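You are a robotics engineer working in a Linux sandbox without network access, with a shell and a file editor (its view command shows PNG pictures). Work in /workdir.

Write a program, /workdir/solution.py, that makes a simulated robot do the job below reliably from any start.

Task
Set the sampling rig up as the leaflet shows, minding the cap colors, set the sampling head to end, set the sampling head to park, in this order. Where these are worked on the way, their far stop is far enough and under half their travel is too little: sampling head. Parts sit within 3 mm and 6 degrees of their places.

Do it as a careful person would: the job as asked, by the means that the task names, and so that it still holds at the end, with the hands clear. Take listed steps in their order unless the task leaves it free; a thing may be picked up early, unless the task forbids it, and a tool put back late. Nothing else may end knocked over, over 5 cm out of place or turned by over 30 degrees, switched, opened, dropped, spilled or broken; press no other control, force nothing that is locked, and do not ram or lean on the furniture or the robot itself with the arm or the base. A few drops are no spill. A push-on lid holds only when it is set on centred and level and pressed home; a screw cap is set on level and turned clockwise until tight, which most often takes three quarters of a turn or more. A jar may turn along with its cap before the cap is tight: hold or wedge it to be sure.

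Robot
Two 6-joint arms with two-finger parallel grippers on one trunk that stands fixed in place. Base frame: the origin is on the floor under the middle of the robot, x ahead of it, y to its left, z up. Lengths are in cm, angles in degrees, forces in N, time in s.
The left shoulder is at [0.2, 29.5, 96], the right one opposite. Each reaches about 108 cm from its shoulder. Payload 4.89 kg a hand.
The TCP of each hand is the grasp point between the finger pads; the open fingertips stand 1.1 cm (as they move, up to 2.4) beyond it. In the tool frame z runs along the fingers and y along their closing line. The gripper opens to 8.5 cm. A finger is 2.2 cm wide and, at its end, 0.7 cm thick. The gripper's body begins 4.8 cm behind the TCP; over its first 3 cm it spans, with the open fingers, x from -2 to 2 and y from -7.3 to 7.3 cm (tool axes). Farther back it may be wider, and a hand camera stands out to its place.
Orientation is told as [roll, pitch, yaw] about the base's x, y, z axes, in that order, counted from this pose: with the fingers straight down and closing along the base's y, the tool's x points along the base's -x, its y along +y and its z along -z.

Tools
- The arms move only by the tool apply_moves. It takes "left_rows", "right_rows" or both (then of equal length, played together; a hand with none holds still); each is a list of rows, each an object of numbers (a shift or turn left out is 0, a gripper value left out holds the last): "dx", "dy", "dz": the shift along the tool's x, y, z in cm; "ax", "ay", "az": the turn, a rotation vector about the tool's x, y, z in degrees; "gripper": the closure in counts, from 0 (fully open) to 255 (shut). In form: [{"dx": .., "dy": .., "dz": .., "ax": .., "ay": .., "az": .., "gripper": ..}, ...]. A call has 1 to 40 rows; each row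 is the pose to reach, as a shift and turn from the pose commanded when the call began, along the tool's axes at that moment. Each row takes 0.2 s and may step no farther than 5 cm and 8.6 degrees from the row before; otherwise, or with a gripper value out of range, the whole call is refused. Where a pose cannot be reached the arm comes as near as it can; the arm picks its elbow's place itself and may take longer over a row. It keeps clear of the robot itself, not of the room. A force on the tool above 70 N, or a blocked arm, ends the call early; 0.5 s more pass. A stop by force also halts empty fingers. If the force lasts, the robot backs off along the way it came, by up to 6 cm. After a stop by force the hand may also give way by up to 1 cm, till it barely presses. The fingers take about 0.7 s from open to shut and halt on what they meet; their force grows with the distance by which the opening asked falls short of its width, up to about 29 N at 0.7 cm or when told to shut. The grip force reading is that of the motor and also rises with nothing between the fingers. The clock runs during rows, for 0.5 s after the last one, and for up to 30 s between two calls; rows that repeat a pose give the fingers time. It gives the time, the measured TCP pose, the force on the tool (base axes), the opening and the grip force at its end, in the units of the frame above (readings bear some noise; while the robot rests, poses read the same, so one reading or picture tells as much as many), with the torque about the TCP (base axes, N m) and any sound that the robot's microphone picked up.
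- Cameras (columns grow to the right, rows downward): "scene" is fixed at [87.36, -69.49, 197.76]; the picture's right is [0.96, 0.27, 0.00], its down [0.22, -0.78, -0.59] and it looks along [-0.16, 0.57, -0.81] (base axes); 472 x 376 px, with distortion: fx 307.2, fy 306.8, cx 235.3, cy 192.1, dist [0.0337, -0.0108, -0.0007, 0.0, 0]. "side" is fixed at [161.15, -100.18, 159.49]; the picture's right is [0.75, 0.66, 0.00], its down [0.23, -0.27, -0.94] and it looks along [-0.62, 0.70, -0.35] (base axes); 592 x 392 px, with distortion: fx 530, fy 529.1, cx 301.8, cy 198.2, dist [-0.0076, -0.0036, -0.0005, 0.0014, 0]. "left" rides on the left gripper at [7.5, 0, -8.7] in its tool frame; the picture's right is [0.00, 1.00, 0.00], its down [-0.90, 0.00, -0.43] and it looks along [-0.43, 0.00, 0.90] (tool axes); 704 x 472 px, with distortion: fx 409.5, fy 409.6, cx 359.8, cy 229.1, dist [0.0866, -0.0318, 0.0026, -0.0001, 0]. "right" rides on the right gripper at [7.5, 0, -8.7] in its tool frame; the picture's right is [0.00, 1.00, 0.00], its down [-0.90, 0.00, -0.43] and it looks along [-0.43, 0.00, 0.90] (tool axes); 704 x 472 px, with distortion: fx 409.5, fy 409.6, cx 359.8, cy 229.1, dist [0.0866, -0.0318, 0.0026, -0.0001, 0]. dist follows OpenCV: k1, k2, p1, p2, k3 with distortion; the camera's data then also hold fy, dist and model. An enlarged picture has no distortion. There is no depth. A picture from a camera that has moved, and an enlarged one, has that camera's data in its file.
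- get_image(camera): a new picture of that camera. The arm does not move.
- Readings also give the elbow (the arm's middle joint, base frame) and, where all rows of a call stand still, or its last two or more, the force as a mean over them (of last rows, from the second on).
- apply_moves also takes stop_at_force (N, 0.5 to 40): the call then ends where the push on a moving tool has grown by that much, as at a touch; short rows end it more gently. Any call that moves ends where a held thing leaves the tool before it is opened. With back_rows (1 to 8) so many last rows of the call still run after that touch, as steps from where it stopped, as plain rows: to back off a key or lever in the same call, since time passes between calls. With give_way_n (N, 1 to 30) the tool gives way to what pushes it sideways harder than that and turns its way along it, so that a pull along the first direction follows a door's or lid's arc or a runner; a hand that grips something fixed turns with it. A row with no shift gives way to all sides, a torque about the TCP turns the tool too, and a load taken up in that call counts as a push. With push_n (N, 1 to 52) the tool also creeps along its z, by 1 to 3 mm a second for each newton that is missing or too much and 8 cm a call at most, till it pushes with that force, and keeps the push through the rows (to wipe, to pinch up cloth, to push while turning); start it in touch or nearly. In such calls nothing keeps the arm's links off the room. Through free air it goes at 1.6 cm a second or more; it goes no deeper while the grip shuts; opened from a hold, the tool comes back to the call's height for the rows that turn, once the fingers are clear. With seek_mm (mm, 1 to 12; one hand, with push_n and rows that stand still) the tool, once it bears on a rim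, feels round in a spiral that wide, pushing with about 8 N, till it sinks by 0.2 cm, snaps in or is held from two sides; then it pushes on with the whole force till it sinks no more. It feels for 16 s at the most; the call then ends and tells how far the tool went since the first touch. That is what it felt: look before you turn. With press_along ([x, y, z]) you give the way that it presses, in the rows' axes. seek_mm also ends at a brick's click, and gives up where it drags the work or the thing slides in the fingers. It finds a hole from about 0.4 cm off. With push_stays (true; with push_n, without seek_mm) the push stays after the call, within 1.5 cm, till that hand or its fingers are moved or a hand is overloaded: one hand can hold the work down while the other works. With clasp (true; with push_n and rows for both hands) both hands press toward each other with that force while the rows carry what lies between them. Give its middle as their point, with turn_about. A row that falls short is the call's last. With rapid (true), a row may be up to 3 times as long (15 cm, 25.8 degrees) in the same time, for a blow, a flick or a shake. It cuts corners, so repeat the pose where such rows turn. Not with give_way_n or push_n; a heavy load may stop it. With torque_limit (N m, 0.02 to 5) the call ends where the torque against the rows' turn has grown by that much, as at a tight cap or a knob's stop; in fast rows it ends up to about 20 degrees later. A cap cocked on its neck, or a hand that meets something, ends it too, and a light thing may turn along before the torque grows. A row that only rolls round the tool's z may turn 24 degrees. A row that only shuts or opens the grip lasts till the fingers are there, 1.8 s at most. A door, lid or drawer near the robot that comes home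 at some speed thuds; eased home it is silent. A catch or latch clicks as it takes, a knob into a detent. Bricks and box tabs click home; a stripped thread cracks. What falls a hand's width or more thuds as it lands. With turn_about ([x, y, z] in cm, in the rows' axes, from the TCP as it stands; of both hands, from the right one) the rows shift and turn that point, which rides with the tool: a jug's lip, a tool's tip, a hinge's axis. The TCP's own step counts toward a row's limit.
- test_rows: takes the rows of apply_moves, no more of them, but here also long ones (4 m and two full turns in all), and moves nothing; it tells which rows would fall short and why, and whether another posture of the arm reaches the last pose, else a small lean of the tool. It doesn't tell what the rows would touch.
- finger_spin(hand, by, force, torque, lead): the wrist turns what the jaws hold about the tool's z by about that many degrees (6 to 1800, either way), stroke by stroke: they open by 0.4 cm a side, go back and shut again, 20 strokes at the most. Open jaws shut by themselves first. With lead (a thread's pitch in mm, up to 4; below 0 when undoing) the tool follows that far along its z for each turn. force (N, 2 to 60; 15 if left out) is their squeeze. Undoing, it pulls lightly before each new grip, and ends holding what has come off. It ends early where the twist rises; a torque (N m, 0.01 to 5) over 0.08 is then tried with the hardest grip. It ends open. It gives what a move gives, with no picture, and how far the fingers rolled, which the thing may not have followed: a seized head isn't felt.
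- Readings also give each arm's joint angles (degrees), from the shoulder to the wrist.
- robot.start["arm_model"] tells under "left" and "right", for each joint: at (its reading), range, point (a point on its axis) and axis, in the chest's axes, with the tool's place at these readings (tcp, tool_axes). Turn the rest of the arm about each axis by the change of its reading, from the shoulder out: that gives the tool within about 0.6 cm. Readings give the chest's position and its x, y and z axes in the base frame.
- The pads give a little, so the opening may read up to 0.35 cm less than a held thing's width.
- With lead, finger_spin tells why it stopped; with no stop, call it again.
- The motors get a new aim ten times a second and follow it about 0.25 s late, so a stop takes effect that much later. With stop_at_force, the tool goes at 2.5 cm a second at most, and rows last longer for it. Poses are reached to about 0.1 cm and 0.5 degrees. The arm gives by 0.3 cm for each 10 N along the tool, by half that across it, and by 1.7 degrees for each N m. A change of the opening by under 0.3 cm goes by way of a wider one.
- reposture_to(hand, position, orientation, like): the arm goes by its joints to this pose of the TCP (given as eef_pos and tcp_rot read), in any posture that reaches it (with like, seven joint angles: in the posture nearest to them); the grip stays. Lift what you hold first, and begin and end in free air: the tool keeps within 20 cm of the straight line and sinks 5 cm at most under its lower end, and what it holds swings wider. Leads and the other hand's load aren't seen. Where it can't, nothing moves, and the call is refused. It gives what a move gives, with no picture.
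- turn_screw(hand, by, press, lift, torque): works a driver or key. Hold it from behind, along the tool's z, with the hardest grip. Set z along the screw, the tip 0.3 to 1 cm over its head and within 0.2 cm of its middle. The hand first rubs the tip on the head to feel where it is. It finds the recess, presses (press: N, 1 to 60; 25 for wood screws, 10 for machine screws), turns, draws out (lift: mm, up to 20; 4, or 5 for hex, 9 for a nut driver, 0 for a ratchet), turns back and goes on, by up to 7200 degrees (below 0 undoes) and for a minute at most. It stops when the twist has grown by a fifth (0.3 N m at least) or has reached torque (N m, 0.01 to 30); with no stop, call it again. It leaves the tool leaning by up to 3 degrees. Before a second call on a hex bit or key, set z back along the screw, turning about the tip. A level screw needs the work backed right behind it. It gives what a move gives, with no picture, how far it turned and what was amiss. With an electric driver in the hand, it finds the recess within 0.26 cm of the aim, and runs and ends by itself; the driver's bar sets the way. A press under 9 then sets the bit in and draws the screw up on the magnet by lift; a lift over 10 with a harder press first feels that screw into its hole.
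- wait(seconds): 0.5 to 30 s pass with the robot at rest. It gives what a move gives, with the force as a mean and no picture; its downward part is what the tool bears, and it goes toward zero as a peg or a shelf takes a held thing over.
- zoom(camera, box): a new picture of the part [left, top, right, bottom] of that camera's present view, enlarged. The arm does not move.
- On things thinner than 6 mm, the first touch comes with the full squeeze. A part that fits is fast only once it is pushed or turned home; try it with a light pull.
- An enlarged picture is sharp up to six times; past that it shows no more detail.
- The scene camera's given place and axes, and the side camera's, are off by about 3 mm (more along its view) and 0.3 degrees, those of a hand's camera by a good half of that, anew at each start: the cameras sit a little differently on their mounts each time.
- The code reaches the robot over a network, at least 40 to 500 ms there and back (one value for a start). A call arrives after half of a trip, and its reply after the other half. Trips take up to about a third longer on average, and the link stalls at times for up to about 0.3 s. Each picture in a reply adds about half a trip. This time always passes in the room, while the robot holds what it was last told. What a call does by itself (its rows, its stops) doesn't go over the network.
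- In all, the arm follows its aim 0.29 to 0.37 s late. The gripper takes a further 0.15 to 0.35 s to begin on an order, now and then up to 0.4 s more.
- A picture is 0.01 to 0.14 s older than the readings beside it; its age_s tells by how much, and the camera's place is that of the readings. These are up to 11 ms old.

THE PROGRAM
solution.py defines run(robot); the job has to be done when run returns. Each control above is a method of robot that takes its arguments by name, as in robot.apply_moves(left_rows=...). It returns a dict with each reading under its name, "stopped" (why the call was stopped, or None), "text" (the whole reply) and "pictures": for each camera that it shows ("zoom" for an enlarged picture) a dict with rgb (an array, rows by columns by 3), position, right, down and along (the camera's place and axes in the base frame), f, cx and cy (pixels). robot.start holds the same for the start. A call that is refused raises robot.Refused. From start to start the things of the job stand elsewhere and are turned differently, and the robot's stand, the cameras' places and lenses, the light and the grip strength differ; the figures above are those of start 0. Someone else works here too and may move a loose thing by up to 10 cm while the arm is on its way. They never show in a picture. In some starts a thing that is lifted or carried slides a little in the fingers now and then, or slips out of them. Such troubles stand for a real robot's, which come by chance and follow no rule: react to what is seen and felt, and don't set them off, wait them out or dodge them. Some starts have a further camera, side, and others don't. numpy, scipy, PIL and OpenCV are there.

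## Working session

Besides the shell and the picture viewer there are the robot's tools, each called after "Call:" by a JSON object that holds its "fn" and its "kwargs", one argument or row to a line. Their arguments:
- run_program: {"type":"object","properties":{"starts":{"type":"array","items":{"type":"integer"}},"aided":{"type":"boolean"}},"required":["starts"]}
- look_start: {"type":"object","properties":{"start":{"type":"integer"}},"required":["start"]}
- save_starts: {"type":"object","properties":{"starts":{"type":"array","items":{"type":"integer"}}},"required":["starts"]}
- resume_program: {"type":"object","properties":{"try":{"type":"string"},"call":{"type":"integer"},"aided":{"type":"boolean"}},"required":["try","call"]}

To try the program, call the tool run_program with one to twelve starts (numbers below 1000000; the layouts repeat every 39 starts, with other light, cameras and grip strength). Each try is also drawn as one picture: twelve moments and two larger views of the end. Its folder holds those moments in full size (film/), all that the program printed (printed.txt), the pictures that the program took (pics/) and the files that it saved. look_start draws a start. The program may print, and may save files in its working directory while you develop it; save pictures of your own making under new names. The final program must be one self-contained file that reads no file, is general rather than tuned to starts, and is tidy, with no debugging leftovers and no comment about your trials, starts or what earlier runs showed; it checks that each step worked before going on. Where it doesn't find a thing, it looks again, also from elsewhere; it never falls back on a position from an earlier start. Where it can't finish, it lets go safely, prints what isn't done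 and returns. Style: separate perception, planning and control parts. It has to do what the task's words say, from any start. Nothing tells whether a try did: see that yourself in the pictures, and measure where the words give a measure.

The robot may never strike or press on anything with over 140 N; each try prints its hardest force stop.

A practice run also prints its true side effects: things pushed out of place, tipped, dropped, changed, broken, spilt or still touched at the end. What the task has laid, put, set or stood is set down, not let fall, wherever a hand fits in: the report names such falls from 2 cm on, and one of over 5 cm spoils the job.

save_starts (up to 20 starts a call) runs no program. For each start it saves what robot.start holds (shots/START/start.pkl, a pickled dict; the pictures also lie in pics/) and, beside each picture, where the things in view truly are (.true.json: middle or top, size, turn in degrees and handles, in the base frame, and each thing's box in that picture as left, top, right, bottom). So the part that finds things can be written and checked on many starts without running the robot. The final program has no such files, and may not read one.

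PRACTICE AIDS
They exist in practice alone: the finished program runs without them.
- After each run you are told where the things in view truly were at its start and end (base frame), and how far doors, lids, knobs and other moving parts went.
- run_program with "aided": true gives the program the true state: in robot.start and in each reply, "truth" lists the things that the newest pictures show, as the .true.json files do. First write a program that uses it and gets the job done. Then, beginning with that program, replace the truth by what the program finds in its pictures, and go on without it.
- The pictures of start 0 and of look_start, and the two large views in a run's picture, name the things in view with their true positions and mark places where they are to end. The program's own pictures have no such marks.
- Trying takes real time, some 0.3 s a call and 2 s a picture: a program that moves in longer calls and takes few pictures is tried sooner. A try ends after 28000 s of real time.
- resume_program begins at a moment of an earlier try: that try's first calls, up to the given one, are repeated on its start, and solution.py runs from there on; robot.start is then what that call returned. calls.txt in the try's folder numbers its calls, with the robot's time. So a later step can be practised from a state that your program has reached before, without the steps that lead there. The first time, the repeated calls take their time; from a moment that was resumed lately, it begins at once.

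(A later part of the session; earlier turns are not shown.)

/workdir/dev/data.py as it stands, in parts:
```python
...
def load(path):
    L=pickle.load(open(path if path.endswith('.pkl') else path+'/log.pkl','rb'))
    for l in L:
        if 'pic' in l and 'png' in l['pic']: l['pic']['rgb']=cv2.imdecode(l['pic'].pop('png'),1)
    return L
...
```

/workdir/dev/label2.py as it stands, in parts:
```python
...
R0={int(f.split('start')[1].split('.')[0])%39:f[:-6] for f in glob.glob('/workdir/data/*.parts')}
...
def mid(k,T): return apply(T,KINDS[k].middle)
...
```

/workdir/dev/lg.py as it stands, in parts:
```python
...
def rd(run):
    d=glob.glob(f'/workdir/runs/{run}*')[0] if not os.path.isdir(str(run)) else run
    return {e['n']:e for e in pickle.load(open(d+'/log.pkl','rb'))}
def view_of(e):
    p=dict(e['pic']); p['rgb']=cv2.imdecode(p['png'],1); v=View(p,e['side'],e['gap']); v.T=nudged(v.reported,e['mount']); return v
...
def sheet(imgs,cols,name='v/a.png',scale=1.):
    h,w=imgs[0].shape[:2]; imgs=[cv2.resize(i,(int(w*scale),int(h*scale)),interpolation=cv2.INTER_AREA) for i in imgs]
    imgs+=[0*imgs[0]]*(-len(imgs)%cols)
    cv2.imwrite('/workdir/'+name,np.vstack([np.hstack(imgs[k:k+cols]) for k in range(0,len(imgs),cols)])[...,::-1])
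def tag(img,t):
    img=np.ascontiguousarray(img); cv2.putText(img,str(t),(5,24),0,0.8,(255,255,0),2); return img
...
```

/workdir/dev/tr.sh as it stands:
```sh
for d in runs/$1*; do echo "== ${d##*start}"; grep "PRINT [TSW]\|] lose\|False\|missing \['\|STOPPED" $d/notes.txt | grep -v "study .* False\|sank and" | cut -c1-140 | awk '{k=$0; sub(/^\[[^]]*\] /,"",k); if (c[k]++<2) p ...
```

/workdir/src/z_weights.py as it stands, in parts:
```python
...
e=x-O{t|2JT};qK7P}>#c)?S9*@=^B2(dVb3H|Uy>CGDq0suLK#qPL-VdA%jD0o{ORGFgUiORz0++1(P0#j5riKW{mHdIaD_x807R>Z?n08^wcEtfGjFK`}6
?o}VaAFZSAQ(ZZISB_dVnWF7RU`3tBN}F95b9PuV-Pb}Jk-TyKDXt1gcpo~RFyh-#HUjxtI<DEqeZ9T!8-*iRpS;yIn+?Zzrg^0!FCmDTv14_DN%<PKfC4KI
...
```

```bash
cd /workdir; bash dev/tr.sh 020 8; python3 - <<'E'
import sys; sys.path[:0]=['/workdir/dev']
from lg import *
out=[]
for run in ('020_start113','020_start108'):
    L=rd(run)
    E=[e for e in L.values() if 'pic' in e]
    print([ (e['n'],e['tag']) for e in E if e['tag'] in('inspect','read_leaflet')])
    ins=[e for e in E if e['tag']=='inspect']
    out+=[tag(view_of(e).rgb.copy(),e['n']) for e in (ins[1],)]
    out+=[tag(view_of(e).rgb.copy(),e['n']) for e in E if e['tag']=='read_leaflet'][:1]
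out=[cv2.resize(o,(704,472)) for o in out]
sheet(out,2)
E
```

```text
== 105
== 106
[54 140s] search 6 views, missing ['syringe']
== 107
[53 124s] search 6 views, missing ['orange cup']
== 108
[53 140s] search 6 views, missing ['block']
[77 215s] search 12 views, missing ['block']
[105 317s] lose block [ 75.26 -31.13  92.16] err [-0.04 -0.03 -0.14] tilt 10.4/9
[111 332s] search 3 views, missing ['block']
[123 367s] search 6 views, missing ['block']
[147 439s] search 12 views, missing ['block']
== 109
[54 144s] search 6 views, missing ['syringe', 'red vial']
[90 260s] STOPPED stopped in row 8 (left hand): the held thing left the tool; the commanded pose is now the measured one
[90 260s] PRINT Trying again: the left arm was held up on its way (stopped in row 8 (left hand): the held thing left the tool; the commanded
[91 261s] lose block [ 67.09 -14.72  91.66] err [-0.11 -0.02 -0.94] tilt 10.8/13
== 110
[62 169s] confirm block False err [ 0.    0.04 -0.3 ] tilt 0.9/0
[62 169s] PRINT Trying again: something has been moved.
[289 787s] confirm syringe False err [ 0.01 -0.14 -0.23] tilt 2.1/0
[289 787s] PRINT Trying again: something has been moved.
== 111
[53 126s] search 6 views, missing ['rinse vial']
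[272 728s] lose rinse vial [60.74 -7.82 92.55] err [ 0.04 -0.02 -0.15] tilt 83.8/90
[278 740s] search 3 views, missing ['rinse vial']
== 112
[53 132s] search 6 views, missing ['syringe']
[210 610s] PRINT Trying again: the right arm fell short.
[245 728s] lower False off [-0.69 -0.28  0.48] F [-1.85  1.04  7.7 ]
== 113
[54 137s] search 6 views, missing ['syringe']
== 114
[53 122s] search 6 views, missing ['syringe']
== 115
== 116
[(39, 'read_leaflet'), (41, 'read_leaflet'), (98, 'inspect'), (100, 'inspect'), (201, 'inspect'), (203, 'inspect'), (244, 'inspect'), (246, 'inspect'), (294, 'inspect'), (296, 'inspect'), (319, 'inspect'), (321, 'inspect'), (349, 'inspect'), (351, 'inspect'), (353, 'inspect'), (355, 'inspect'), (357, 'inspect'), (359, 'inspect'), (361, 'inspect'), (363, 'inspect'), (365, 'inspect'), (367, 'inspect')]
[(38, 'read_leaflet'), (40, 'read_leaflet'), (192, 'inspect'), (194, 'inspect'), (293, 'inspect'), (295, 'inspect'), (333, 'inspect'), (335, 'inspect'), (384, 'inspect'), (386, 'inspect'), (411, 'inspect'), (413, 'inspect'), (442, 'inspect'), (444, 'inspect'), (446, 'inspect'), (448, 'inspect'), (450, 'inspect'), (452, 'inspect'), (454, 'inspect'), (456, 'inspect'), (458, 'inspect'), (460, 'inspect')]
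```

View /workdir/v/a.png

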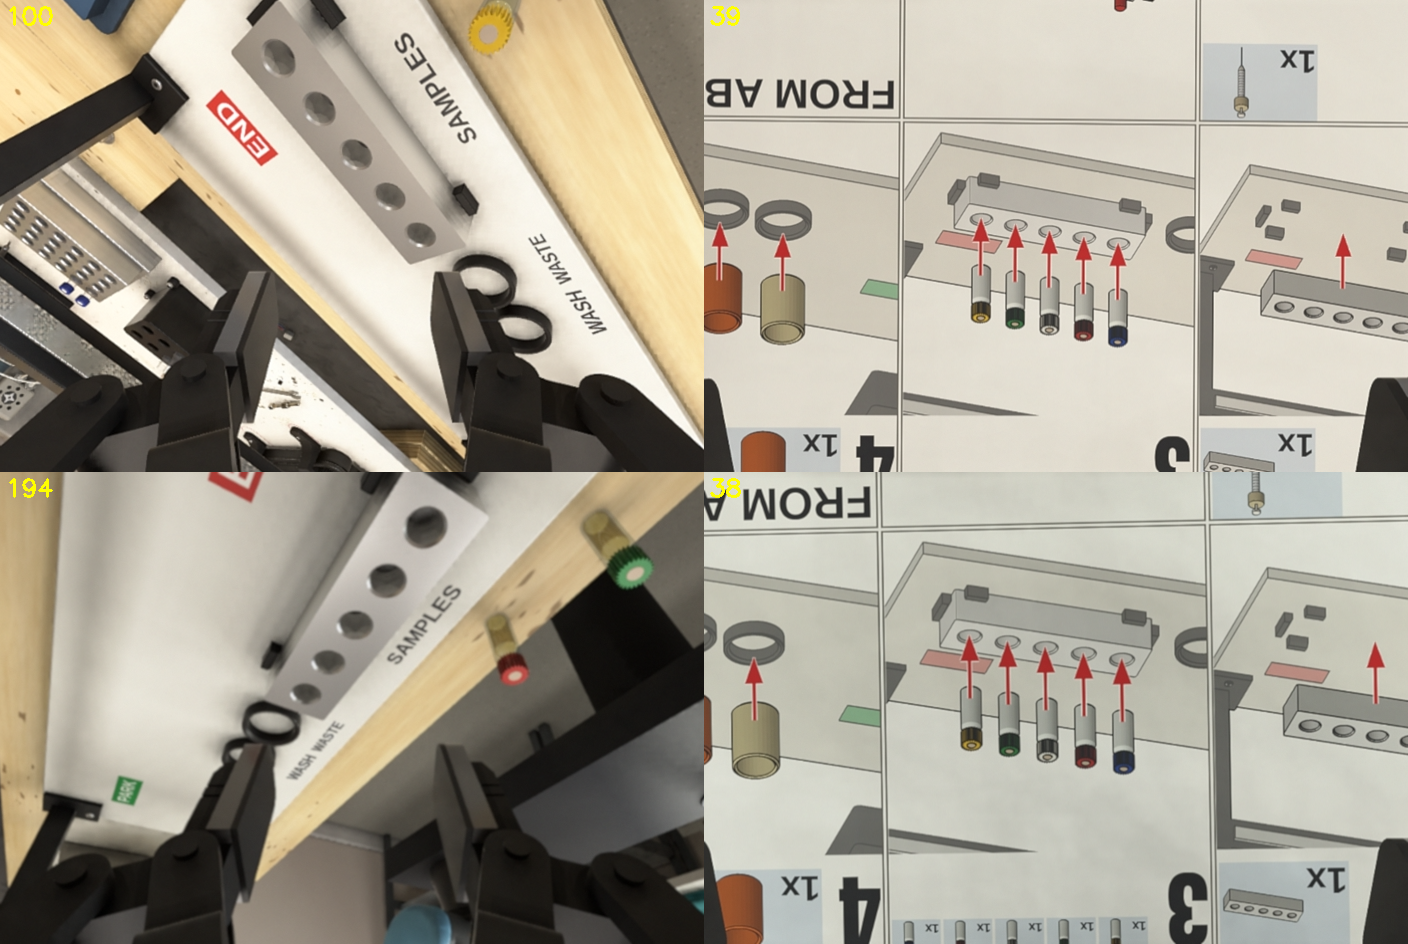

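```bash
cd /workdir; echo 109; sed -n '5,22p' runs/020_start109/notes.txt | cut -c1-200; python3 dev/lg.py 020_start109 m 84-92 | cut -c1-250; echo 112; grep -n -B6 -A8 "fell short" runs/020_start112/notes.txt | cut -c1-200 | head -50; python3 dev/lg.py 020_start112 t 209 | cut -c1-900
```

```text
109
[83 233s] next_move block [block] left tilts 12/0 to block cost 0.4 open 6.0
[86 248s] confirm block True err [-0.02 -0.06 -0.12] tilt 10.6/12
[89 257s] close_in gap 3.99 off [0.06 0.02 0.03] F [-0.51  0.25  0.13]
[90 260s] STOPPED stopped in row 8 (left hand): the held thing left the tool; the commanded pose is now the measured one
[90 260s] pick_up raised the left arm was held up on its way (stopped in row 8 (left hand): the held thing left the tool; the commanded pose is now the measured one)
[90 260s] PRINT Trying again: the left arm was held up on its way (stopped in row 8 (left hand): the held thing left the tool; the commanded pose is now the measured one).
[91 261s] lose block [ 67.09 -14.72  91.66] err [-0.11 -0.02 -0.94] tilt 10.8/13
[98 274s] search 3 views, missing []
[102 283s] next_move block [block] left tilts 15/0 to block cost 0.6 open 6.0
[104 289s] confirm block True err [ 0.15  0.03 -0.13] tilt 14.6/13
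[107 297s] close_in gap 4.02 off [0.01 0.07 0.06] F [-0.33 -0.15 -0.04]
[110 305s] look_in_hand gap 4.02 err [-0.02 -0.03 -0.15] tilt 0.2/1
[112 312s] lower True off [-0.01 -0.   -0.06] F [-0.5  0.5 -3. ]
[115 316s] release block
[119 323s] inspect block block err [ 0.01 -0.01 -0.04] tilt 0.0/0
[123 333s] next_move blue vial [blue vial] right tilts 15/15 to well 1 cost 0.6 open 3.5
[126 347s] confirm blue vial True err [ 0.   -0.08  0.01] tilt 0.0/0
[129 355s] close_in gap 1.45 off [-0.08 -0.01 -0.09] F [ 0.26 -0.02  0.01]
84 apply_moves r 24 {} 240.9 [27.82, -73.07, 133.94] [-0.2, 0.0, -54.8] F [-0.1, -0.2, 0.0] [-0.02, 0.01, 0.01] g 8.52 0.1  
85 apply_moves l 29 {} 247.7 [65.23, -14.59, 99.87] [-11.8, 1.2, 94.7] F [-0.3, -0.4, -0.6] [0.01, 0.01, -0.06] g 6.05 0.0  
86 pic confirm
87 apply_moves l 5 {} 250.7 [65.92, -14.68, 98.32] [-10.8, 0.8, 95.1] F [0.0, 0.5, -0.1] [0.01, -0.01, 0.02] g 6.05 0.1  
88 apply_moves l 13 {'stop_at_force': 6.0} 254.1 [66.8, -14.75, 93.94] [-10.8, 0.8, 95.1] F [0.3, -0.3, -0.3] [0.02, 0.0, -0.01] g 6.05 0.1  
89 apply_moves l 2 {} 256.7 [66.75, -14.75, 93.95] [-10.7, 0.8, 95.0] F [-0.5, -0.3, 0.1] [-0.09, 0.05, -0.01] g 3.99 23.6  {'left_mean force': [-0.51, 0.25, 0.13]}
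90 apply_moves l 8 {} 259.5 [66.79, -14.71, 97.92] [-10.8, 0.8, 95.1] F [-0.2, 0.3, 0.5] [-0.02, 0.03, -0.03] g 0.02 19.3 stopped in row 8 (left hand): the held thing left the tool;  
91 apply_moves l 2 {} 260.8 [66.79, -14.71, 97.91] [-10.8, 0.8, 95.1] F [-0.6, -0.4, 0.3] [-0.02, 0.01, -0.02] g 0.02 19.8  {'left_mean force': [0.13, 0.29, -0.06]}
92 apply_moves l 2 {} 262.8 [66.79, -14.71, 97.91] [-10.8, 0.8, 95.1] F [-0.7, 0.0, 0.5] [0.03, 0.0, 0.0] g 5.46 0.0  {'left_mean force': [0.17, -0.12, 0.13]}
112
43-[195 569s] press_down [60.59 -4.66 98.15] F [0.37 0.81 1.94]
44-[195 569s] lower True off [ 0.   -0.01 -0.07] F [0.37 0.81 1.94]
45-[198 573s] release well 5
46-[202 581s] inspect blue vial well 1 err [-0.07  0.02  0.06] tilt 0.0/0; red vial well 2 err [-0.17  0.02  0.06] tilt 0.0/0; white vial well 3 err [-0.07  0.02  0.06] tilt 0.0/0; green vial well 4 e
47-[206 593s] next_move orange cup [orange cup] right tilts 35/60 to waste ring cost 6.3 open 3.9
48-[209 606s] confirm orange cup True err [-0.09 -0.12  0.01] tilt 90.0/91
49:[210 610s] close_in raised the right arm fell short
50:[210 610s] pick_up raised the right arm fell short
51:[210 610s] PRINT Trying again: the right arm fell short.
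52-[214 622s] next_move orange cup [orange cup] right tilts 15/15 to None cost 11.6 open 4.3
53-[217 637s] confirm orange cup True err [-0.03 -0.01 -0.18] tilt 94.7/91
54-[220 646s] close_in gap 3.18 off [-0.03  0.04 -0.01] F [ 0.08 -0.09  0.43]
55-[223 655s] look_in_hand gap 3.18 err [ 0.    0.06 -0.17] tilt 90.0/86
56-[225 661s] lower True off [-0.1  -0.04 -0.06] F [-0.2 -0.9  1.2]
57-[228 666s] release None
58-[232 674s] next_move orange cup [orange cup] right tilts 49/45 to waste ring cost 3.4 open 5.2
59-[234 680s] confirm orange cup True err [-0.09 -0.   -0.04] tilt 93.3/90
209 None
```

```bash
cd /workdir; python3 dev/lg.py 020_start108 ol 43 45 47 49 51 53 103 105
```

```text
(no output)
```

View /workdir/v/a.png

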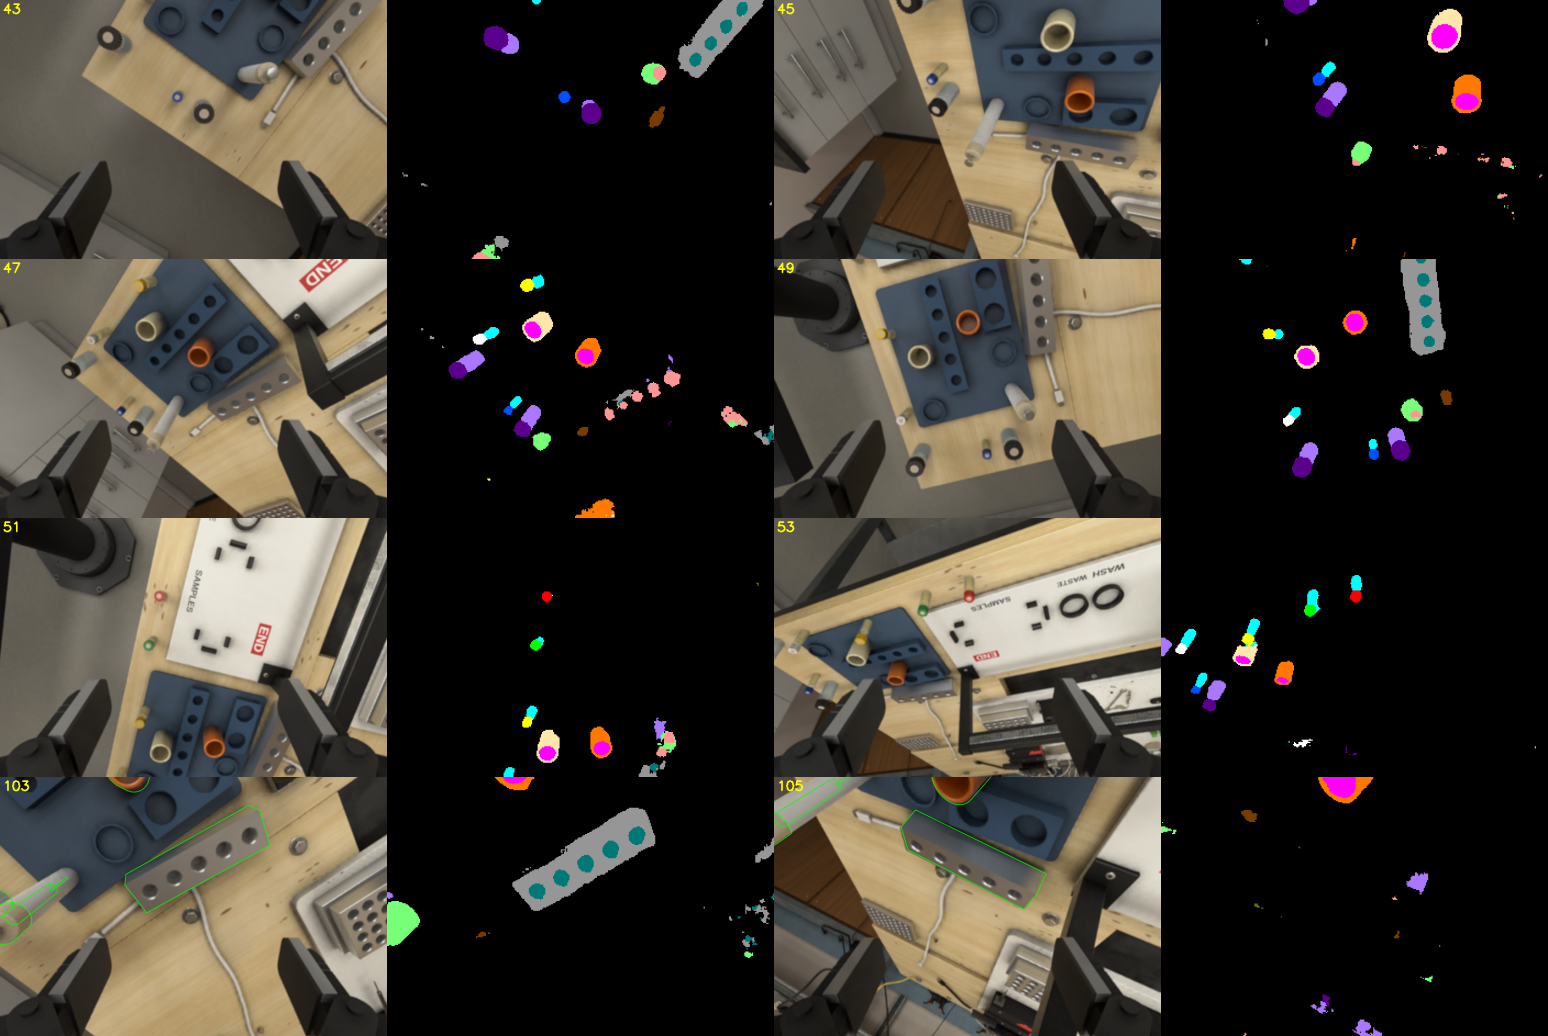

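```bash
cd /workdir; python3 dev/lg.py 020_start112 m 207-211 | cut -c1-250;  python3 dev/lg.py 020_start112 t 210 | cut -c1-1100; sed -n '59,72p' runs/020_start112/notes.txt | cut -c1-200;  python3 dev/lg.py 020_start112 m 236-252 | cut -c1-220
```

```text
207 apply_moves r 23 {} 602.2 [75.88, -40.43, 99.67] [-29.1, 4.4, -118.3] F [-0.3, 0.4, -0.3] [-0.01, 0.01, 0.01] g 3.94 0.1  
208 apply_moves r 13 {} 605.7 [75.8, -38.42, 99.26] [-11.9, -32.9, -168.1] F [-0.2, 0.1, 0.5] [-0.03, 0.01, 0.0] g 3.94 0.1  
209 pic confirm
210 apply_moves r 40 {} 610.1 [75.17, -38.42, 98.65] [-13.3, -40.8, -167.3] F [-0.1, 0.1, 0.9] [0.03, -0.02, 0.0] g 3.94 0.0  
211 apply_moves r 20 {} 616.0 [71.64, -40.67, 103.57] [-8.0, 3.7, -106.4] F [-0.5, 0.1, 0.3] [0.04, 0.04, -0.02] g 3.94 0.1  
210 t: 610.1
left_eef_pos: [27.9, 73.16, 134.33]
left_tcp_rot: [-0.1, -0.3, 54.9]
left_wrist_force: [1.6, 0.3, -0.3]
left_wrist_torque: [0.0, 0.0, 0.02]
left_finger_gap: 2.36
left_grasp_force: 0.0
left_joint angles: [-75.6, -10.5, 0.0, 68.6, 58.4, 89.8, -20.6]
left_elbow: [4.91, 34.32, 137.69]
right_eef_pos: [75.17, -38.42, 98.65]
right_tcp_rot: [-13.3, -40.8, -167.3]
right_wrist_force: [-0.1, 0.1, 0.9]
right_wrist_torque: [0.03, -0.02, 0.0]
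right_finger_gap: 3.94
right_grasp_force: 0.0
right_joint angles: [-8.0, 69.2, 0.0, 2.9, 29.5, 90.6, 164.5]
right_elbow: [45.16, -46.75, 110.84]
right hand out of reach, approached as far as the arm can: row 6 (row 6: joint 3 at its end (1 is at the shoulder); short by 0.2 cm and 3.0 degrees)
right joints allow a turn about the tool's z of: [10.0, -340.0]
chest position: [-0.01, -0.01, 96.0]
chest axes: [[1.0, 0.0, 0.0001], [0.0, 1.0, 0.0], [-0.0001, 0.0, 1.0]]
head pan, tilt: [3.1, 34.7]
[234 680s] confirm orange cup True err [-0.09 -0.   -0.04] tilt 93.3/90
[237 690s] close_in gap 3.12 off [0.06 0.06 0.03] F [-0.03 -0.03  0.01]
[241 701s] look_in_hand gap 3.07 err [-0.6   0.03 -0.07] tilt 0.2/168
[244 710s] press_down [58.41 12.78 96.85] F [-0.9   0.31  5.41]
[245 728s] press_down [57.76 12.53 96.57] F [-1.85  1.04  7.7 ]
[245 728s] lower False off [-0.69 -0.28  0.48] F [-1.85  1.04  7.7 ]
[248 732s] look_in_hand gap 3.07 err [-0.63 -0.02 -0.16] tilt 0.1/170
[251 741s] press_down [58.33 12.79 96.84] F [-0.29 -0.59  6.01]
[252 757s] press_down [57.82 12.57 96.18] F [-1.94  1.    7.36]
[252 757s] lower True off [-0.63 -0.24  0.09] F [-1.94  1.    7.36]
[255 762s] release waste ring
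[259 774s] next_move cream cup [cream cup] right tilts 0/0 to wash ring cost 0.1 open 5.2
[261 782s] confirm cream cup True err [ 0.04 -0.03 -0.16] tilt 0.4/0
[264 790s] close_in gap 3.2 off [ 0.03  0.13 -0.  ] F [-0.08 -0.09  0.03]
236 apply_moves r 13 {'stop_at_force': 6.0} 687.6 [55.68, -42.44, 94.12] [-0.1, 48.2, -21.0] F [-0.3, 0.2, 0.0] [0.01, -0.02, 0.0] g 5.28 0.0  
237 apply_moves r 2 {} 689.6 [55.69, -42.44, 94.13] [-0.1, 48.2, -21.0] F [-1.1, 0.5, -0.4] [0.03, -0.01, -0.03] g 3.12 39.7  {'right_mean force': [-0.03, -0.03, 0.01]}
238 apply_moves r 8 {} 692.1 [55.75, -42.45, 98.09] [-0.1, 48.2, -21.0] F [-0.3, 0.4, 0.0] [0.01, 0.04, -0.04] g 3.07 39.7  
239 apply_moves r 30 {} 699.4 [58.55, 12.85, 99.7] [-0.2, -45.0, -2.7] F [-0.5, -0.2, -0.2] [0.0, -0.03, -0.02] g 3.07 39.8  
240 apply_moves r 4 {'stop_at_force': 10.0} 701.1 [58.43, 12.83, 98.21] [-0.2, -45.0, -2.7] F [0.2, -0.3, 0.2] [0.01, -0.03, -0.02] g 3.07 40.4  
241 pic look_in_hand
242 apply_moves r 5 {} 704.7 [58.53, 12.73, 98.01] [-0.1, -45.0, -2.7] F [0.5, 0.4, -0.3] [-0.01, 0.01, 0.01] g 3.07 39.3  
243 apply_moves r 26 {'stop_at_force': 3.0} 708.1 [58.42, 12.74, 96.89] [-0.2, -45.0, -2.6] F [0.3, 0.2, 0.3] [-0.01, -0.04, 0.03] g 3.07 39.9 stopped in row 13 (right hand): the force on the tool change 
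244 apply_moves r 7 {'press_along': [0.7071067811865476, 0.002468263286463119, 0.7071024732500578], 'push_n': 7.0, 'give_way_n': 1.5} 710.5 [58.41, 12.78, 96.85] [0.0, -45.5, -2.8] F [-0.9, 1.4, 7.0] [-0.05, -0.16, 0.0] 
245 apply_moves r 2 {'press_along': [0.7132504491541816, -0.0, 0.7009092642998509], 'push_n': 8.0, 'seek_mm': 4.0} 727.6 [57.76, 12.53, 96.57] [1.8, -46.1, 0.6] F [-2.5, 0.6, 7.4] [0.08, -0.19, 0.04] g 3.07 39.1  {'right
246 apply_moves r 5 {} 729.5 [57.98, 12.43, 97.69] [1.4, -45.6, 0.8] F [-0.7, 0.1, -0.2] [-0.02, -0.01, 0.02] g 3.07 39.6  
247 apply_moves r 7 {'stop_at_force': 10.0} 731.9 [58.39, 12.86, 98.31] [0.2, -45.1, -2.6] F [-0.3, -0.7, 0.2] [0.0, -0.03, -0.01] g 3.07 39.6  {'right_mean force': [0.07, -0.17, -0.05]}
248 pic look_in_hand
249 apply_moves r 5 {} 735.4 [58.4, 12.9, 97.99] [0.2, -45.1, -2.6] F [-0.8, -0.1, 0.0] [-0.02, -0.03, -0.01] g 3.07 40.1  
250 apply_moves r 26 {'stop_at_force': 3.0} 738.9 [58.39, 12.82, 96.89] [0.2, -45.1, -2.6] F [0.9, -0.2, 1.0] [0.0, -0.04, -0.01] g 3.07 39.5 stopped in row 14 (right hand): the force on the tool change 
251 apply_moves r 7 {'press_along': [0.7083398377245288, -0.002463951597155737, 0.7058672702675164], 'push_n': 7.0, 'give_way_n': 1.5} 741.2 [58.33, 12.79, 96.84] [0.4, -45.6, -2.8] F [-0.3, -0.5, 6.1] [0.03, -0.23, -0.0
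252 apply_moves r 2 {'press_along': [0.7144726796328034, -0.004884531901065112, 0.699646290211296], 'push_n': 8.0, 'seek_mm': 4.0} 756.9 [57.82, 12.57, 96.18] [0.3, -44.4, 0.8] F [0.6, 0.5, 1.4] [-0.01, -0.01, -0.01] g 3
```

```bash
cd /workdir; grep -n "orange" runs/020_start112/notes.txt | cut -c1-220; grep -h "inspect" runs/0{18,19,20}*/notes.txt | tr ';' '\n' | grep -o "tilt [0-9.]*/[0-9]*" | sort | uniq -c | sort -rn | head -20; python3 dev/lg.py 020_start112 ol 204 206 209 217 230 232 234 241
```

```text
47:[206 593s] next_move orange cup [orange cup] right tilts 35/60 to waste ring cost 6.3 open 3.9
48:[209 606s] confirm orange cup True err [-0.09 -0.12  0.01] tilt 90.0/91
52:[214 622s] next_move orange cup [orange cup] right tilts 15/15 to None cost 11.6 open 4.3
53:[217 637s] confirm orange cup True err [-0.03 -0.01 -0.18] tilt 94.7/91
58:[232 674s] next_move orange cup [orange cup] right tilts 49/45 to waste ring cost 3.4 open 5.2
59:[234 680s] confirm orange cup True err [-0.09 -0.   -0.04] tilt 93.3/90
76:[277 823s] inspect cream cup wash ring err [0.02 0.02 0.01] tilt 0.0/0; orange cup waste ring err [-0.17  0.02  0.01] tilt 0.0/180
110:[398 1197s] inspect cream cup wash ring err [0.02 0.02 0.01] tilt 0.0/0; orange cup waste ring err [-0.17  0.02  0.01] tilt 0.0/180
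    797 tilt 0.0/0
      2 tilt 0.0/180
      1 tilt 8.9/0
      1 tilt 8.5/0
      1 tilt 7.4/0
      1 tilt 6.7/0
      1 tilt 6.5/0
      1 tilt 5.8/0
      1 tilt 4.4/0
      1 tilt 3.9/0
      1 tilt 3.3/0
      1 tilt 3.1/0
      1 tilt 2.7/0
      1 tilt 2.6/0
      1 tilt 2.5/0
      1 tilt 17.9/0
      1 tilt 13.4/0
      1 tilt 1.9/0
```

View /workdir/v/a.png

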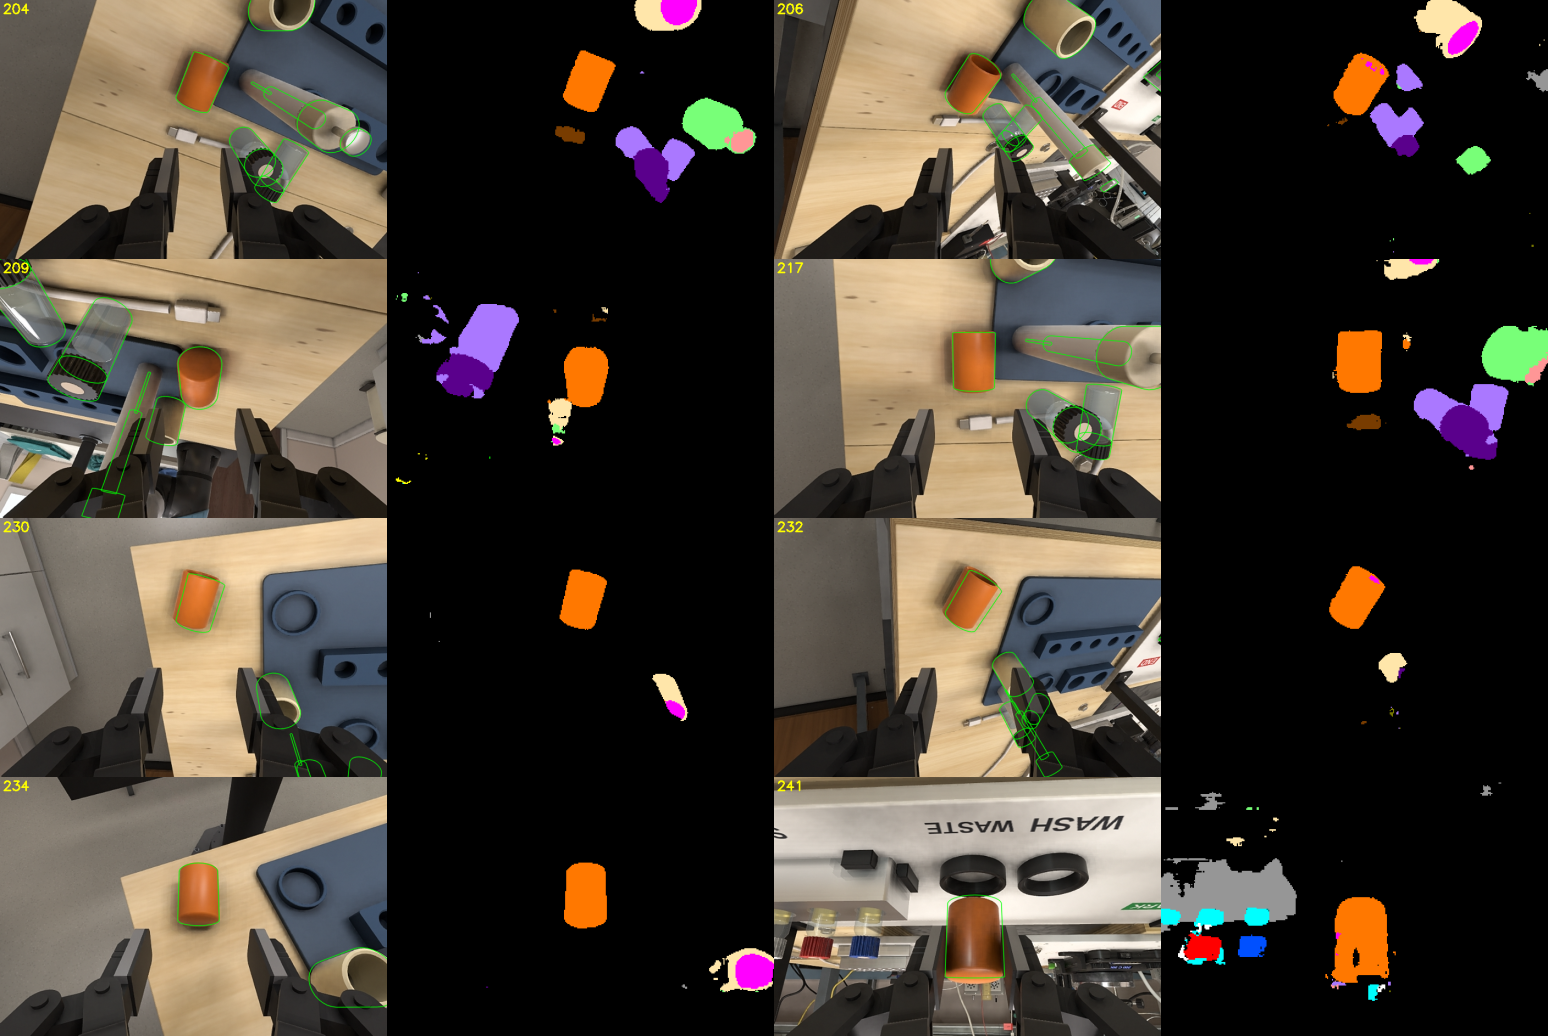

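```bash
cd /workdir; python3 - <<'E'
import sys; sys.path[:0]=['/workdir/dev']
from label2 import *
for i in range(39):
    for k,T in pickle.load(open(R0[i]+'.parts','rb')):
        if 'cup' in k and T[2,2]<.95: print(i,R0[i],k,mid(k,T),T[:3,2])
L=rd('020_start112')
for n in (204,206,217,230,232,234):
    print(n,[ (T[:3,2]) for k,T,s in L[n]['world'][3] if k=='orange cup'],[t for t in L[n]['truth'] if 'orange' in t['name']])
E
ls data/set | sed 's/_[nh]\?[0-9]*_[0-9.]*png//' | sort | uniq -c | awk '{printf "%s:%s ",$2,$1}'; echo; ls runs | tr '\n' ' '
```

```text
2 /workdir/data/008_start41 orange cup [ 65.87 -47.68  92.29] [ 1.    0.08 -0.02]
34 /workdir/data/009_start73 orange cup [ 70.75 -37.58  92.31] [-1.   -0.07 -0.02]
204 [array([ 0.99,  0.07, -0.1 ])] [{'name': 'orange waste cup', 'centre': [70.9, -37.6, 92.3], 'size': [3.2, 3.2, 4.2], 'yaw': -86.0, 'tilt': 91, 'foot_top_z': [90.0, 94.6]}]
206 [array([ 0.99,  0.07, -0.1 ])] [{'name': 'orange waste cup', 'centre': [70.9, -37.6, 92.3], 'size': [3.2, 3.2, 4.2], 'yaw': -86.0, 'tilt': 91, 'foot_top_z': [90.0, 94.6]}]
217 [array([-1.  , -0.06, -0.06])] [{'name': 'orange waste cup', 'centre': [70.9, -37.6, 92.3], 'size': [3.2, 3.2, 4.2], 'yaw': -86.0, 'tilt': 91, 'foot_top_z': [90.0, 94.6]}]
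230 [array([-0.93,  0.38,  0.  ])] [{'name': 'orange waste cup', 'centre': [53.9, -41.8, 92.3], 'size': [3.2, 3.2, 4.2], 'yaw': -111.0, 'tilt': 90, 'foot_top_z': [90.0, 94.6]}]
232 [array([-0.93,  0.38,  0.  ])] [{'name': 'orange waste cup', 'centre': [53.9, -41.8, 92.3], 'size': [3.2, 3.2, 4.2], 'yaw': -111.0, 'tilt': 90, 'foot_top_z': [90.0, 94.6]}]
234 [array([ 0.93, -0.35, -0.07])] [{'name': 'orange waste cup', 'centre': [53.9, -41.8, 92.3], 'size': [3.2, 3.2, 4.2], 'yaw': -111.0, 'tilt': 90, 'foot_top_z': [90.0, 94.6]}]
007_start46:31 008_start40:27 008_start41:29 008_start43:28 008_start47:28 008_start53:29 008_start58:27 009_start56:30 009_start59:25 009_start60:31 009_start61:32 009_start63:27 009_start64:30 009_start65:29 009_start66:30 009_start67:30 009_start72:32 009_start73:28 009_start75:30 010_start39:27 010_start42:28 010_start44:25 010_start45:31 010_start48:31 010_start49:27 010_start50:30 010_start51:27 010_start52:32 010_start54:30 011_start55:26 011_start57:33 011_start62:31 011_start68:30 011_start69:32 011_start70:32 011_start71:30 011_start74:29 011_start76:32 011_start77:31 012_start0:188 014_start0:17 014_start16:5 014_start3:5 015_start0:2 015_start16:4 015_start18:34 015_start29:36 015_start3:38 015_start38:28 016_start0:107 016_start1:104 016_start2:124 016_start22:47 016_start4:190 016_start8:137 017_start0:69 017_start1:108 017_start22:42 017_start4:161 018_start100:17 018_start80:175 018_start81:92 018_start83:103 018_start84:89 018_start85:98 018_start86:108 018_start87:164 018_start88:190 018_start89:103 018_start90:98 018_start91:190 019_start101:92 019_start102:99 019_start103:93 019_start104:98 019_start92:88 019_start93:110 019_start94:106 019_start95:59 019_start96:18 019_start97:90 019_start98:139 019_start99:134 
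003_start0 004_start0 005_start0 006_start17 006_start22 007_start43 007_start46 008_start40 008_start41 008_start43 008_start47 008_start53 008_start58 009_start56 009_start59 009_start60 009_start61 009_start63 009_start64 009_start65 009_start66 009_start67 009_start72 009_start73 009_start75 010_start39 010_start42 010_start44 010_start45 010_start48 010_start49 010_start50 010_start51 010_start52 010_start54 011_start55 011_start57 011_start62 011_start68 011_start69 011_start70 011_start71 011_start74 011_start76 011_start77 012_start0 013_start0 014_start0 014_start16 014_start29 014_start3 015_start0 015_start16 015_start18 015_start29 015_start3 015_start38 016_start0 016_start1 016_start2 016_start22 016_start4 016_start8 017_start0 017_start1 017_start22 017_start4 018_start100 018_start80 018_start81 018_start83 018_start84 018_start85 018_start86 018_start87 018_start88 018_start89 018_start90 018_start91 019_start101 019_start102 019_start103 019_start104 019_start92 019_start93 019_start94 019_start95 019_start96 019_start97 019_start98 019_start99 020_start105 020_start106 020_start107 020_start108 020_start109 020_start110 020_start111 020_start112 020_start113 020_start114 020_start115 020_start116 
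```

```bash
cd /workdir; cat dev/label.py; cat dev/collect.py | head -70; grep -c "" runs/0{18,19,20}*/notes.txt > /dev/null; grep -l "/180" runs/*/notes.txt
```

```text
from gt import *
IGN=255
def scene_solids(stage,board,travel=0.):
    head=stage@pose([0,HEAD_PARK-travel,HEAD_HEIGHT])
    thin=[box('g',(7,9),(-22.5,22.5),(13.8,16.1))]+GANTRY[1:]
    return [s.carried(stage) for s in [PLATE]+thin+RINGS+STOPS]+[s.carried(head) for s in HEAD_SOLIDS]+[s.carried(board) for s in [BOARD,SLEEVE]+BOARD_RACKS]+[s.carried(board@LEAFLET_BY_BOARD) for s in LEAFLET_SOLIDS[:1]]
def render(v,items,unknown=()):
    H,W=v.rgb.shape[:2]; lab=np.zeros((H,W),'u1'); Z=np.full((H,W),np.inf,'f4')
    rays=v.rays(np.stack(np.meshgrid(np.arange(W),np.arange(H)),-1))
    for s,c in items:
        C=s.corners(); z=(C-v.eye)@v.T[:3,2]
        if z.max()<1: continue
        uv=v.project(C); a=np.clip(np.floor(uv.min(0)-1),0,[W,H]).astype(int); b=np.clip(np.ceil(uv.max(0)+2),0,[W,H]).astype(int)
        if z.min()<1: a,b=(0,0),(W,H)
        sl=np.s_[a[1]:b[1],a[0]:b[0]]
        if c==0:
            m=lab[sl]>0
            if not m.any(): continue
            t=np.full(m.shape,np.inf); t[m]=s.entry(v.eye,rays[sl][m])
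        else:
            if rays[sl].size==0: continue
            t=s.entry(v.eye,rays[sl])
        m=t<Z[sl]; Z[sl][m]=t[m]; lab[sl][m]=c
    for c,r in unknown:
        d=c-v.eye; m=(rays@d>0)&(d@d-(rays@d)**2<r*r); lab[m]=IGN
    f=v.fingers
    if v.gap>7: f=cv2.dilate(f.astype('u1'),np.ones((int(5*v.f/409),)*2,'u1'))>0
    lab[f&(lab>0)]=IGN
    return lab
def items_of(parts): return [(s.carried(T),CLASSES.index(s.name)) for k,T in parts for s in KINDS[k].sections]
PAL=np.array([(0,0,0),(0,0,255),(0,255,255),(0,255,0),(255,0,0),(255,255,255),(0,140,140),(255,0,255),(255,200,100),(150,220,255),(0,120,255),(120,0,120),(180,180,180),(80,80,255),(100,255,180),(255,120,200),(200,255,0),(0,0,160),(128,255,128)]+[(90,90,90)]*237,'u1')
def overlay(rgb,lab,a=.45):
    im=rgb[:,:,::-1].copy(); m=lab>0; im[m]=(im[m]*(1-a)+PAL[lab[m]]*a).astype('u1'); return im
def save(name,v,lab,scale):
    cv2.imwrite(f'data/set/{name}_{scale:.1f}.png',np.dstack([v.rgb,lab]),[cv2.IMWRITE_PNG_COMPRESSION,1])
if __name__=='__main__':
    os.makedirs('data/set',exist_ok=True); ims=[]
    for r in sys.argv[1:]:
        n=os.path.basename(r)
        for f in glob.glob(f'data/set/{n}_*'): os.remove(f)
        V,cal=views_of(r,('part','part zoom','survey','stage','head')); d=cal['stage'][:3,3]-cal['true_stage'][:3,3]
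        P=true_parts(V); board=shifted(cal['true_board'],d)
        if os.path.exists(f'data/{n}.parts'): parts=pickle.load(open(f'data/{n}.parts','rb')); unk=[]
        else:
            parts=[(p['kind'],shifted(p['T'],d)) for p in P if p['tilt']<=1]
            unk=[(np.array(p['truth']['centre']),np.hypot(*p['truth']['size'][::2])/2+.2) for p in P if p['tilt']>1]
        assert len(P)==11,(r,len(P))
        items=items_of(parts)+[(box('plug',(13.3,14.5),(-13.7,-10.9),(0,.65)).carried(board),CLASSES.index('plug'))]+[(s,0) for s in scene_solids(cal['stage'],board)]
        for i,v in enumerate(V):
            lab=render(v,items,unk); ok=(lab>0)&(lab<IGN)
            if ok.sum()<1500 and i%3: continue
            seen=[v.scale_at(apply(T,[0,0,2.])) for k,T in parts if v.inside(v.project(apply(T,[0,0,2.])))]
            save(f'{n}_{i}',v,lab,np.median(seen) if seen else v.f/30)
            if i%4==3 and len(ims)<9: ims.append(overlay(v.rgb,lab))
    cv2.imwrite('v/a.png',sheet(ims,3,600,402))
from h_arm import *  # build: drop
import pickle, time, traceback


def truth_world(things):
    by = {}
    for t in things:
        by.setdefault(t["name"], []).append(t)
    st, sy, hd = by["sampling rig stage"][0], by["sampling syringe"][0], by["sampling head"][0]
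    stage = pose([*st["centre"][:2], 92.1], turn([0, 0, st["yaw"] + 90]))
    R = turn([0, 0, sy["yaw"] + 90])
    board = pose(np.array([*sy["centre"][:2], 90.7]) + R @ [-6.6, 8.8, 0], R)
    head = stage @ pose([0, HEAD_PARK, 16.0])
    solids = list(ROBOT_SOLIDS) + [s.carried(stage) for s in [PLATE] + GANTRY] + [s.carried(head) for s in HEAD_SOLIDS]
    solids += [s.carried(board) for s in BENCH + [SLEEVE, cylinder("syr", 1.2, (0, 14), (6.6, -8.8)), box("parts", (-15, 20), (-26, 14), (0, 7))]]
    solids += [s.carried(board @ LEAFLET_BY_BOARD) for s in LEAFLET_SOLIDS]
    return stage, board, head, solids


def run(robot):
    log, known = [], {}
    rng = np.random.default_rng(int(abs(robot.start["right_eef_pos"][0] * 1000 + robot.start["left_wrist_force"][0] * 10 + robot.start["pictures"]["scene"]["f"] * 100)))
    arms = {s: Arm(robot, s) for s in ("left", "right")}
    homes = {s: a.T for s, a in arms.items()}

    class Spy:
        def __getattr__(self, name):
            def call(**kw):
                r = getattr(robot, name)(**kw)
                if name in ("zoom", "get_image"):
                    Spy.last = r
                    for t in r.get("truth", []):
                        if "rinse" not in t["name"]:
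                            known[t["name"]] = t
                return r
            return call if name != "start" else robot.start
    for a in arms.values():
        a.robot = Spy()
    for t in robot.start["truth"]:
        known[t["name"]] = t

    def shot(arm, tag, target=None, width=None):
        arm.picture(target, width)
        pic = dict(list(Spy.last["pictures"].values())[0])
        pic["png"] = cv2.imencode(".png", pic.pop("rgb"))[1]
        log.append(dict(tag=tag, side=arm.side, pic=pic, truth=Spy.last["truth"], gap=arm.gap, tool=arm.T))
        return Spy.last["truth"]

    def space(arm, solids):
        return Space(arm.kinematics, solids, arms[OTHER[arm.side]].balls(), arm.gap)

    def go(arm, T, solids):
        path = space(arm, solids).route(arm.aim, T, 92.0, 2.5)
        if path is None:
            return False
        arm.follow(path)
        q = arm.kinematics.solve(arm.T)[0]
        if np.abs(q - arm.joints).max() > 5:
            print("POSTURE", arm.side, q.round(), arm.joints.round())
        return True

    def visit(arm, solids, tag, target, distances, tilts, rolls=(-25, 0, 25), occluders=()):
        for _ in range(6):
            d, t = rng.uniform(*distances), rng.uniform(*tilts)
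            C = tool_poses_facing(target, [d], [t], np.arange(0, 360, 15) + rng.uniform(0, 15), rolls)
            sp = space(arm, solids)
            C = C[sp.arm_room(C) > 0.5]
            C = C[sp.hand_room(C) > 3]
            if len(C) and occluders:
                C = C[hidden((C @ CAMERA_MOUNT)[:, :3, 3], target, occluders) < 0.5]
runs/020_start112/notes.txt
```

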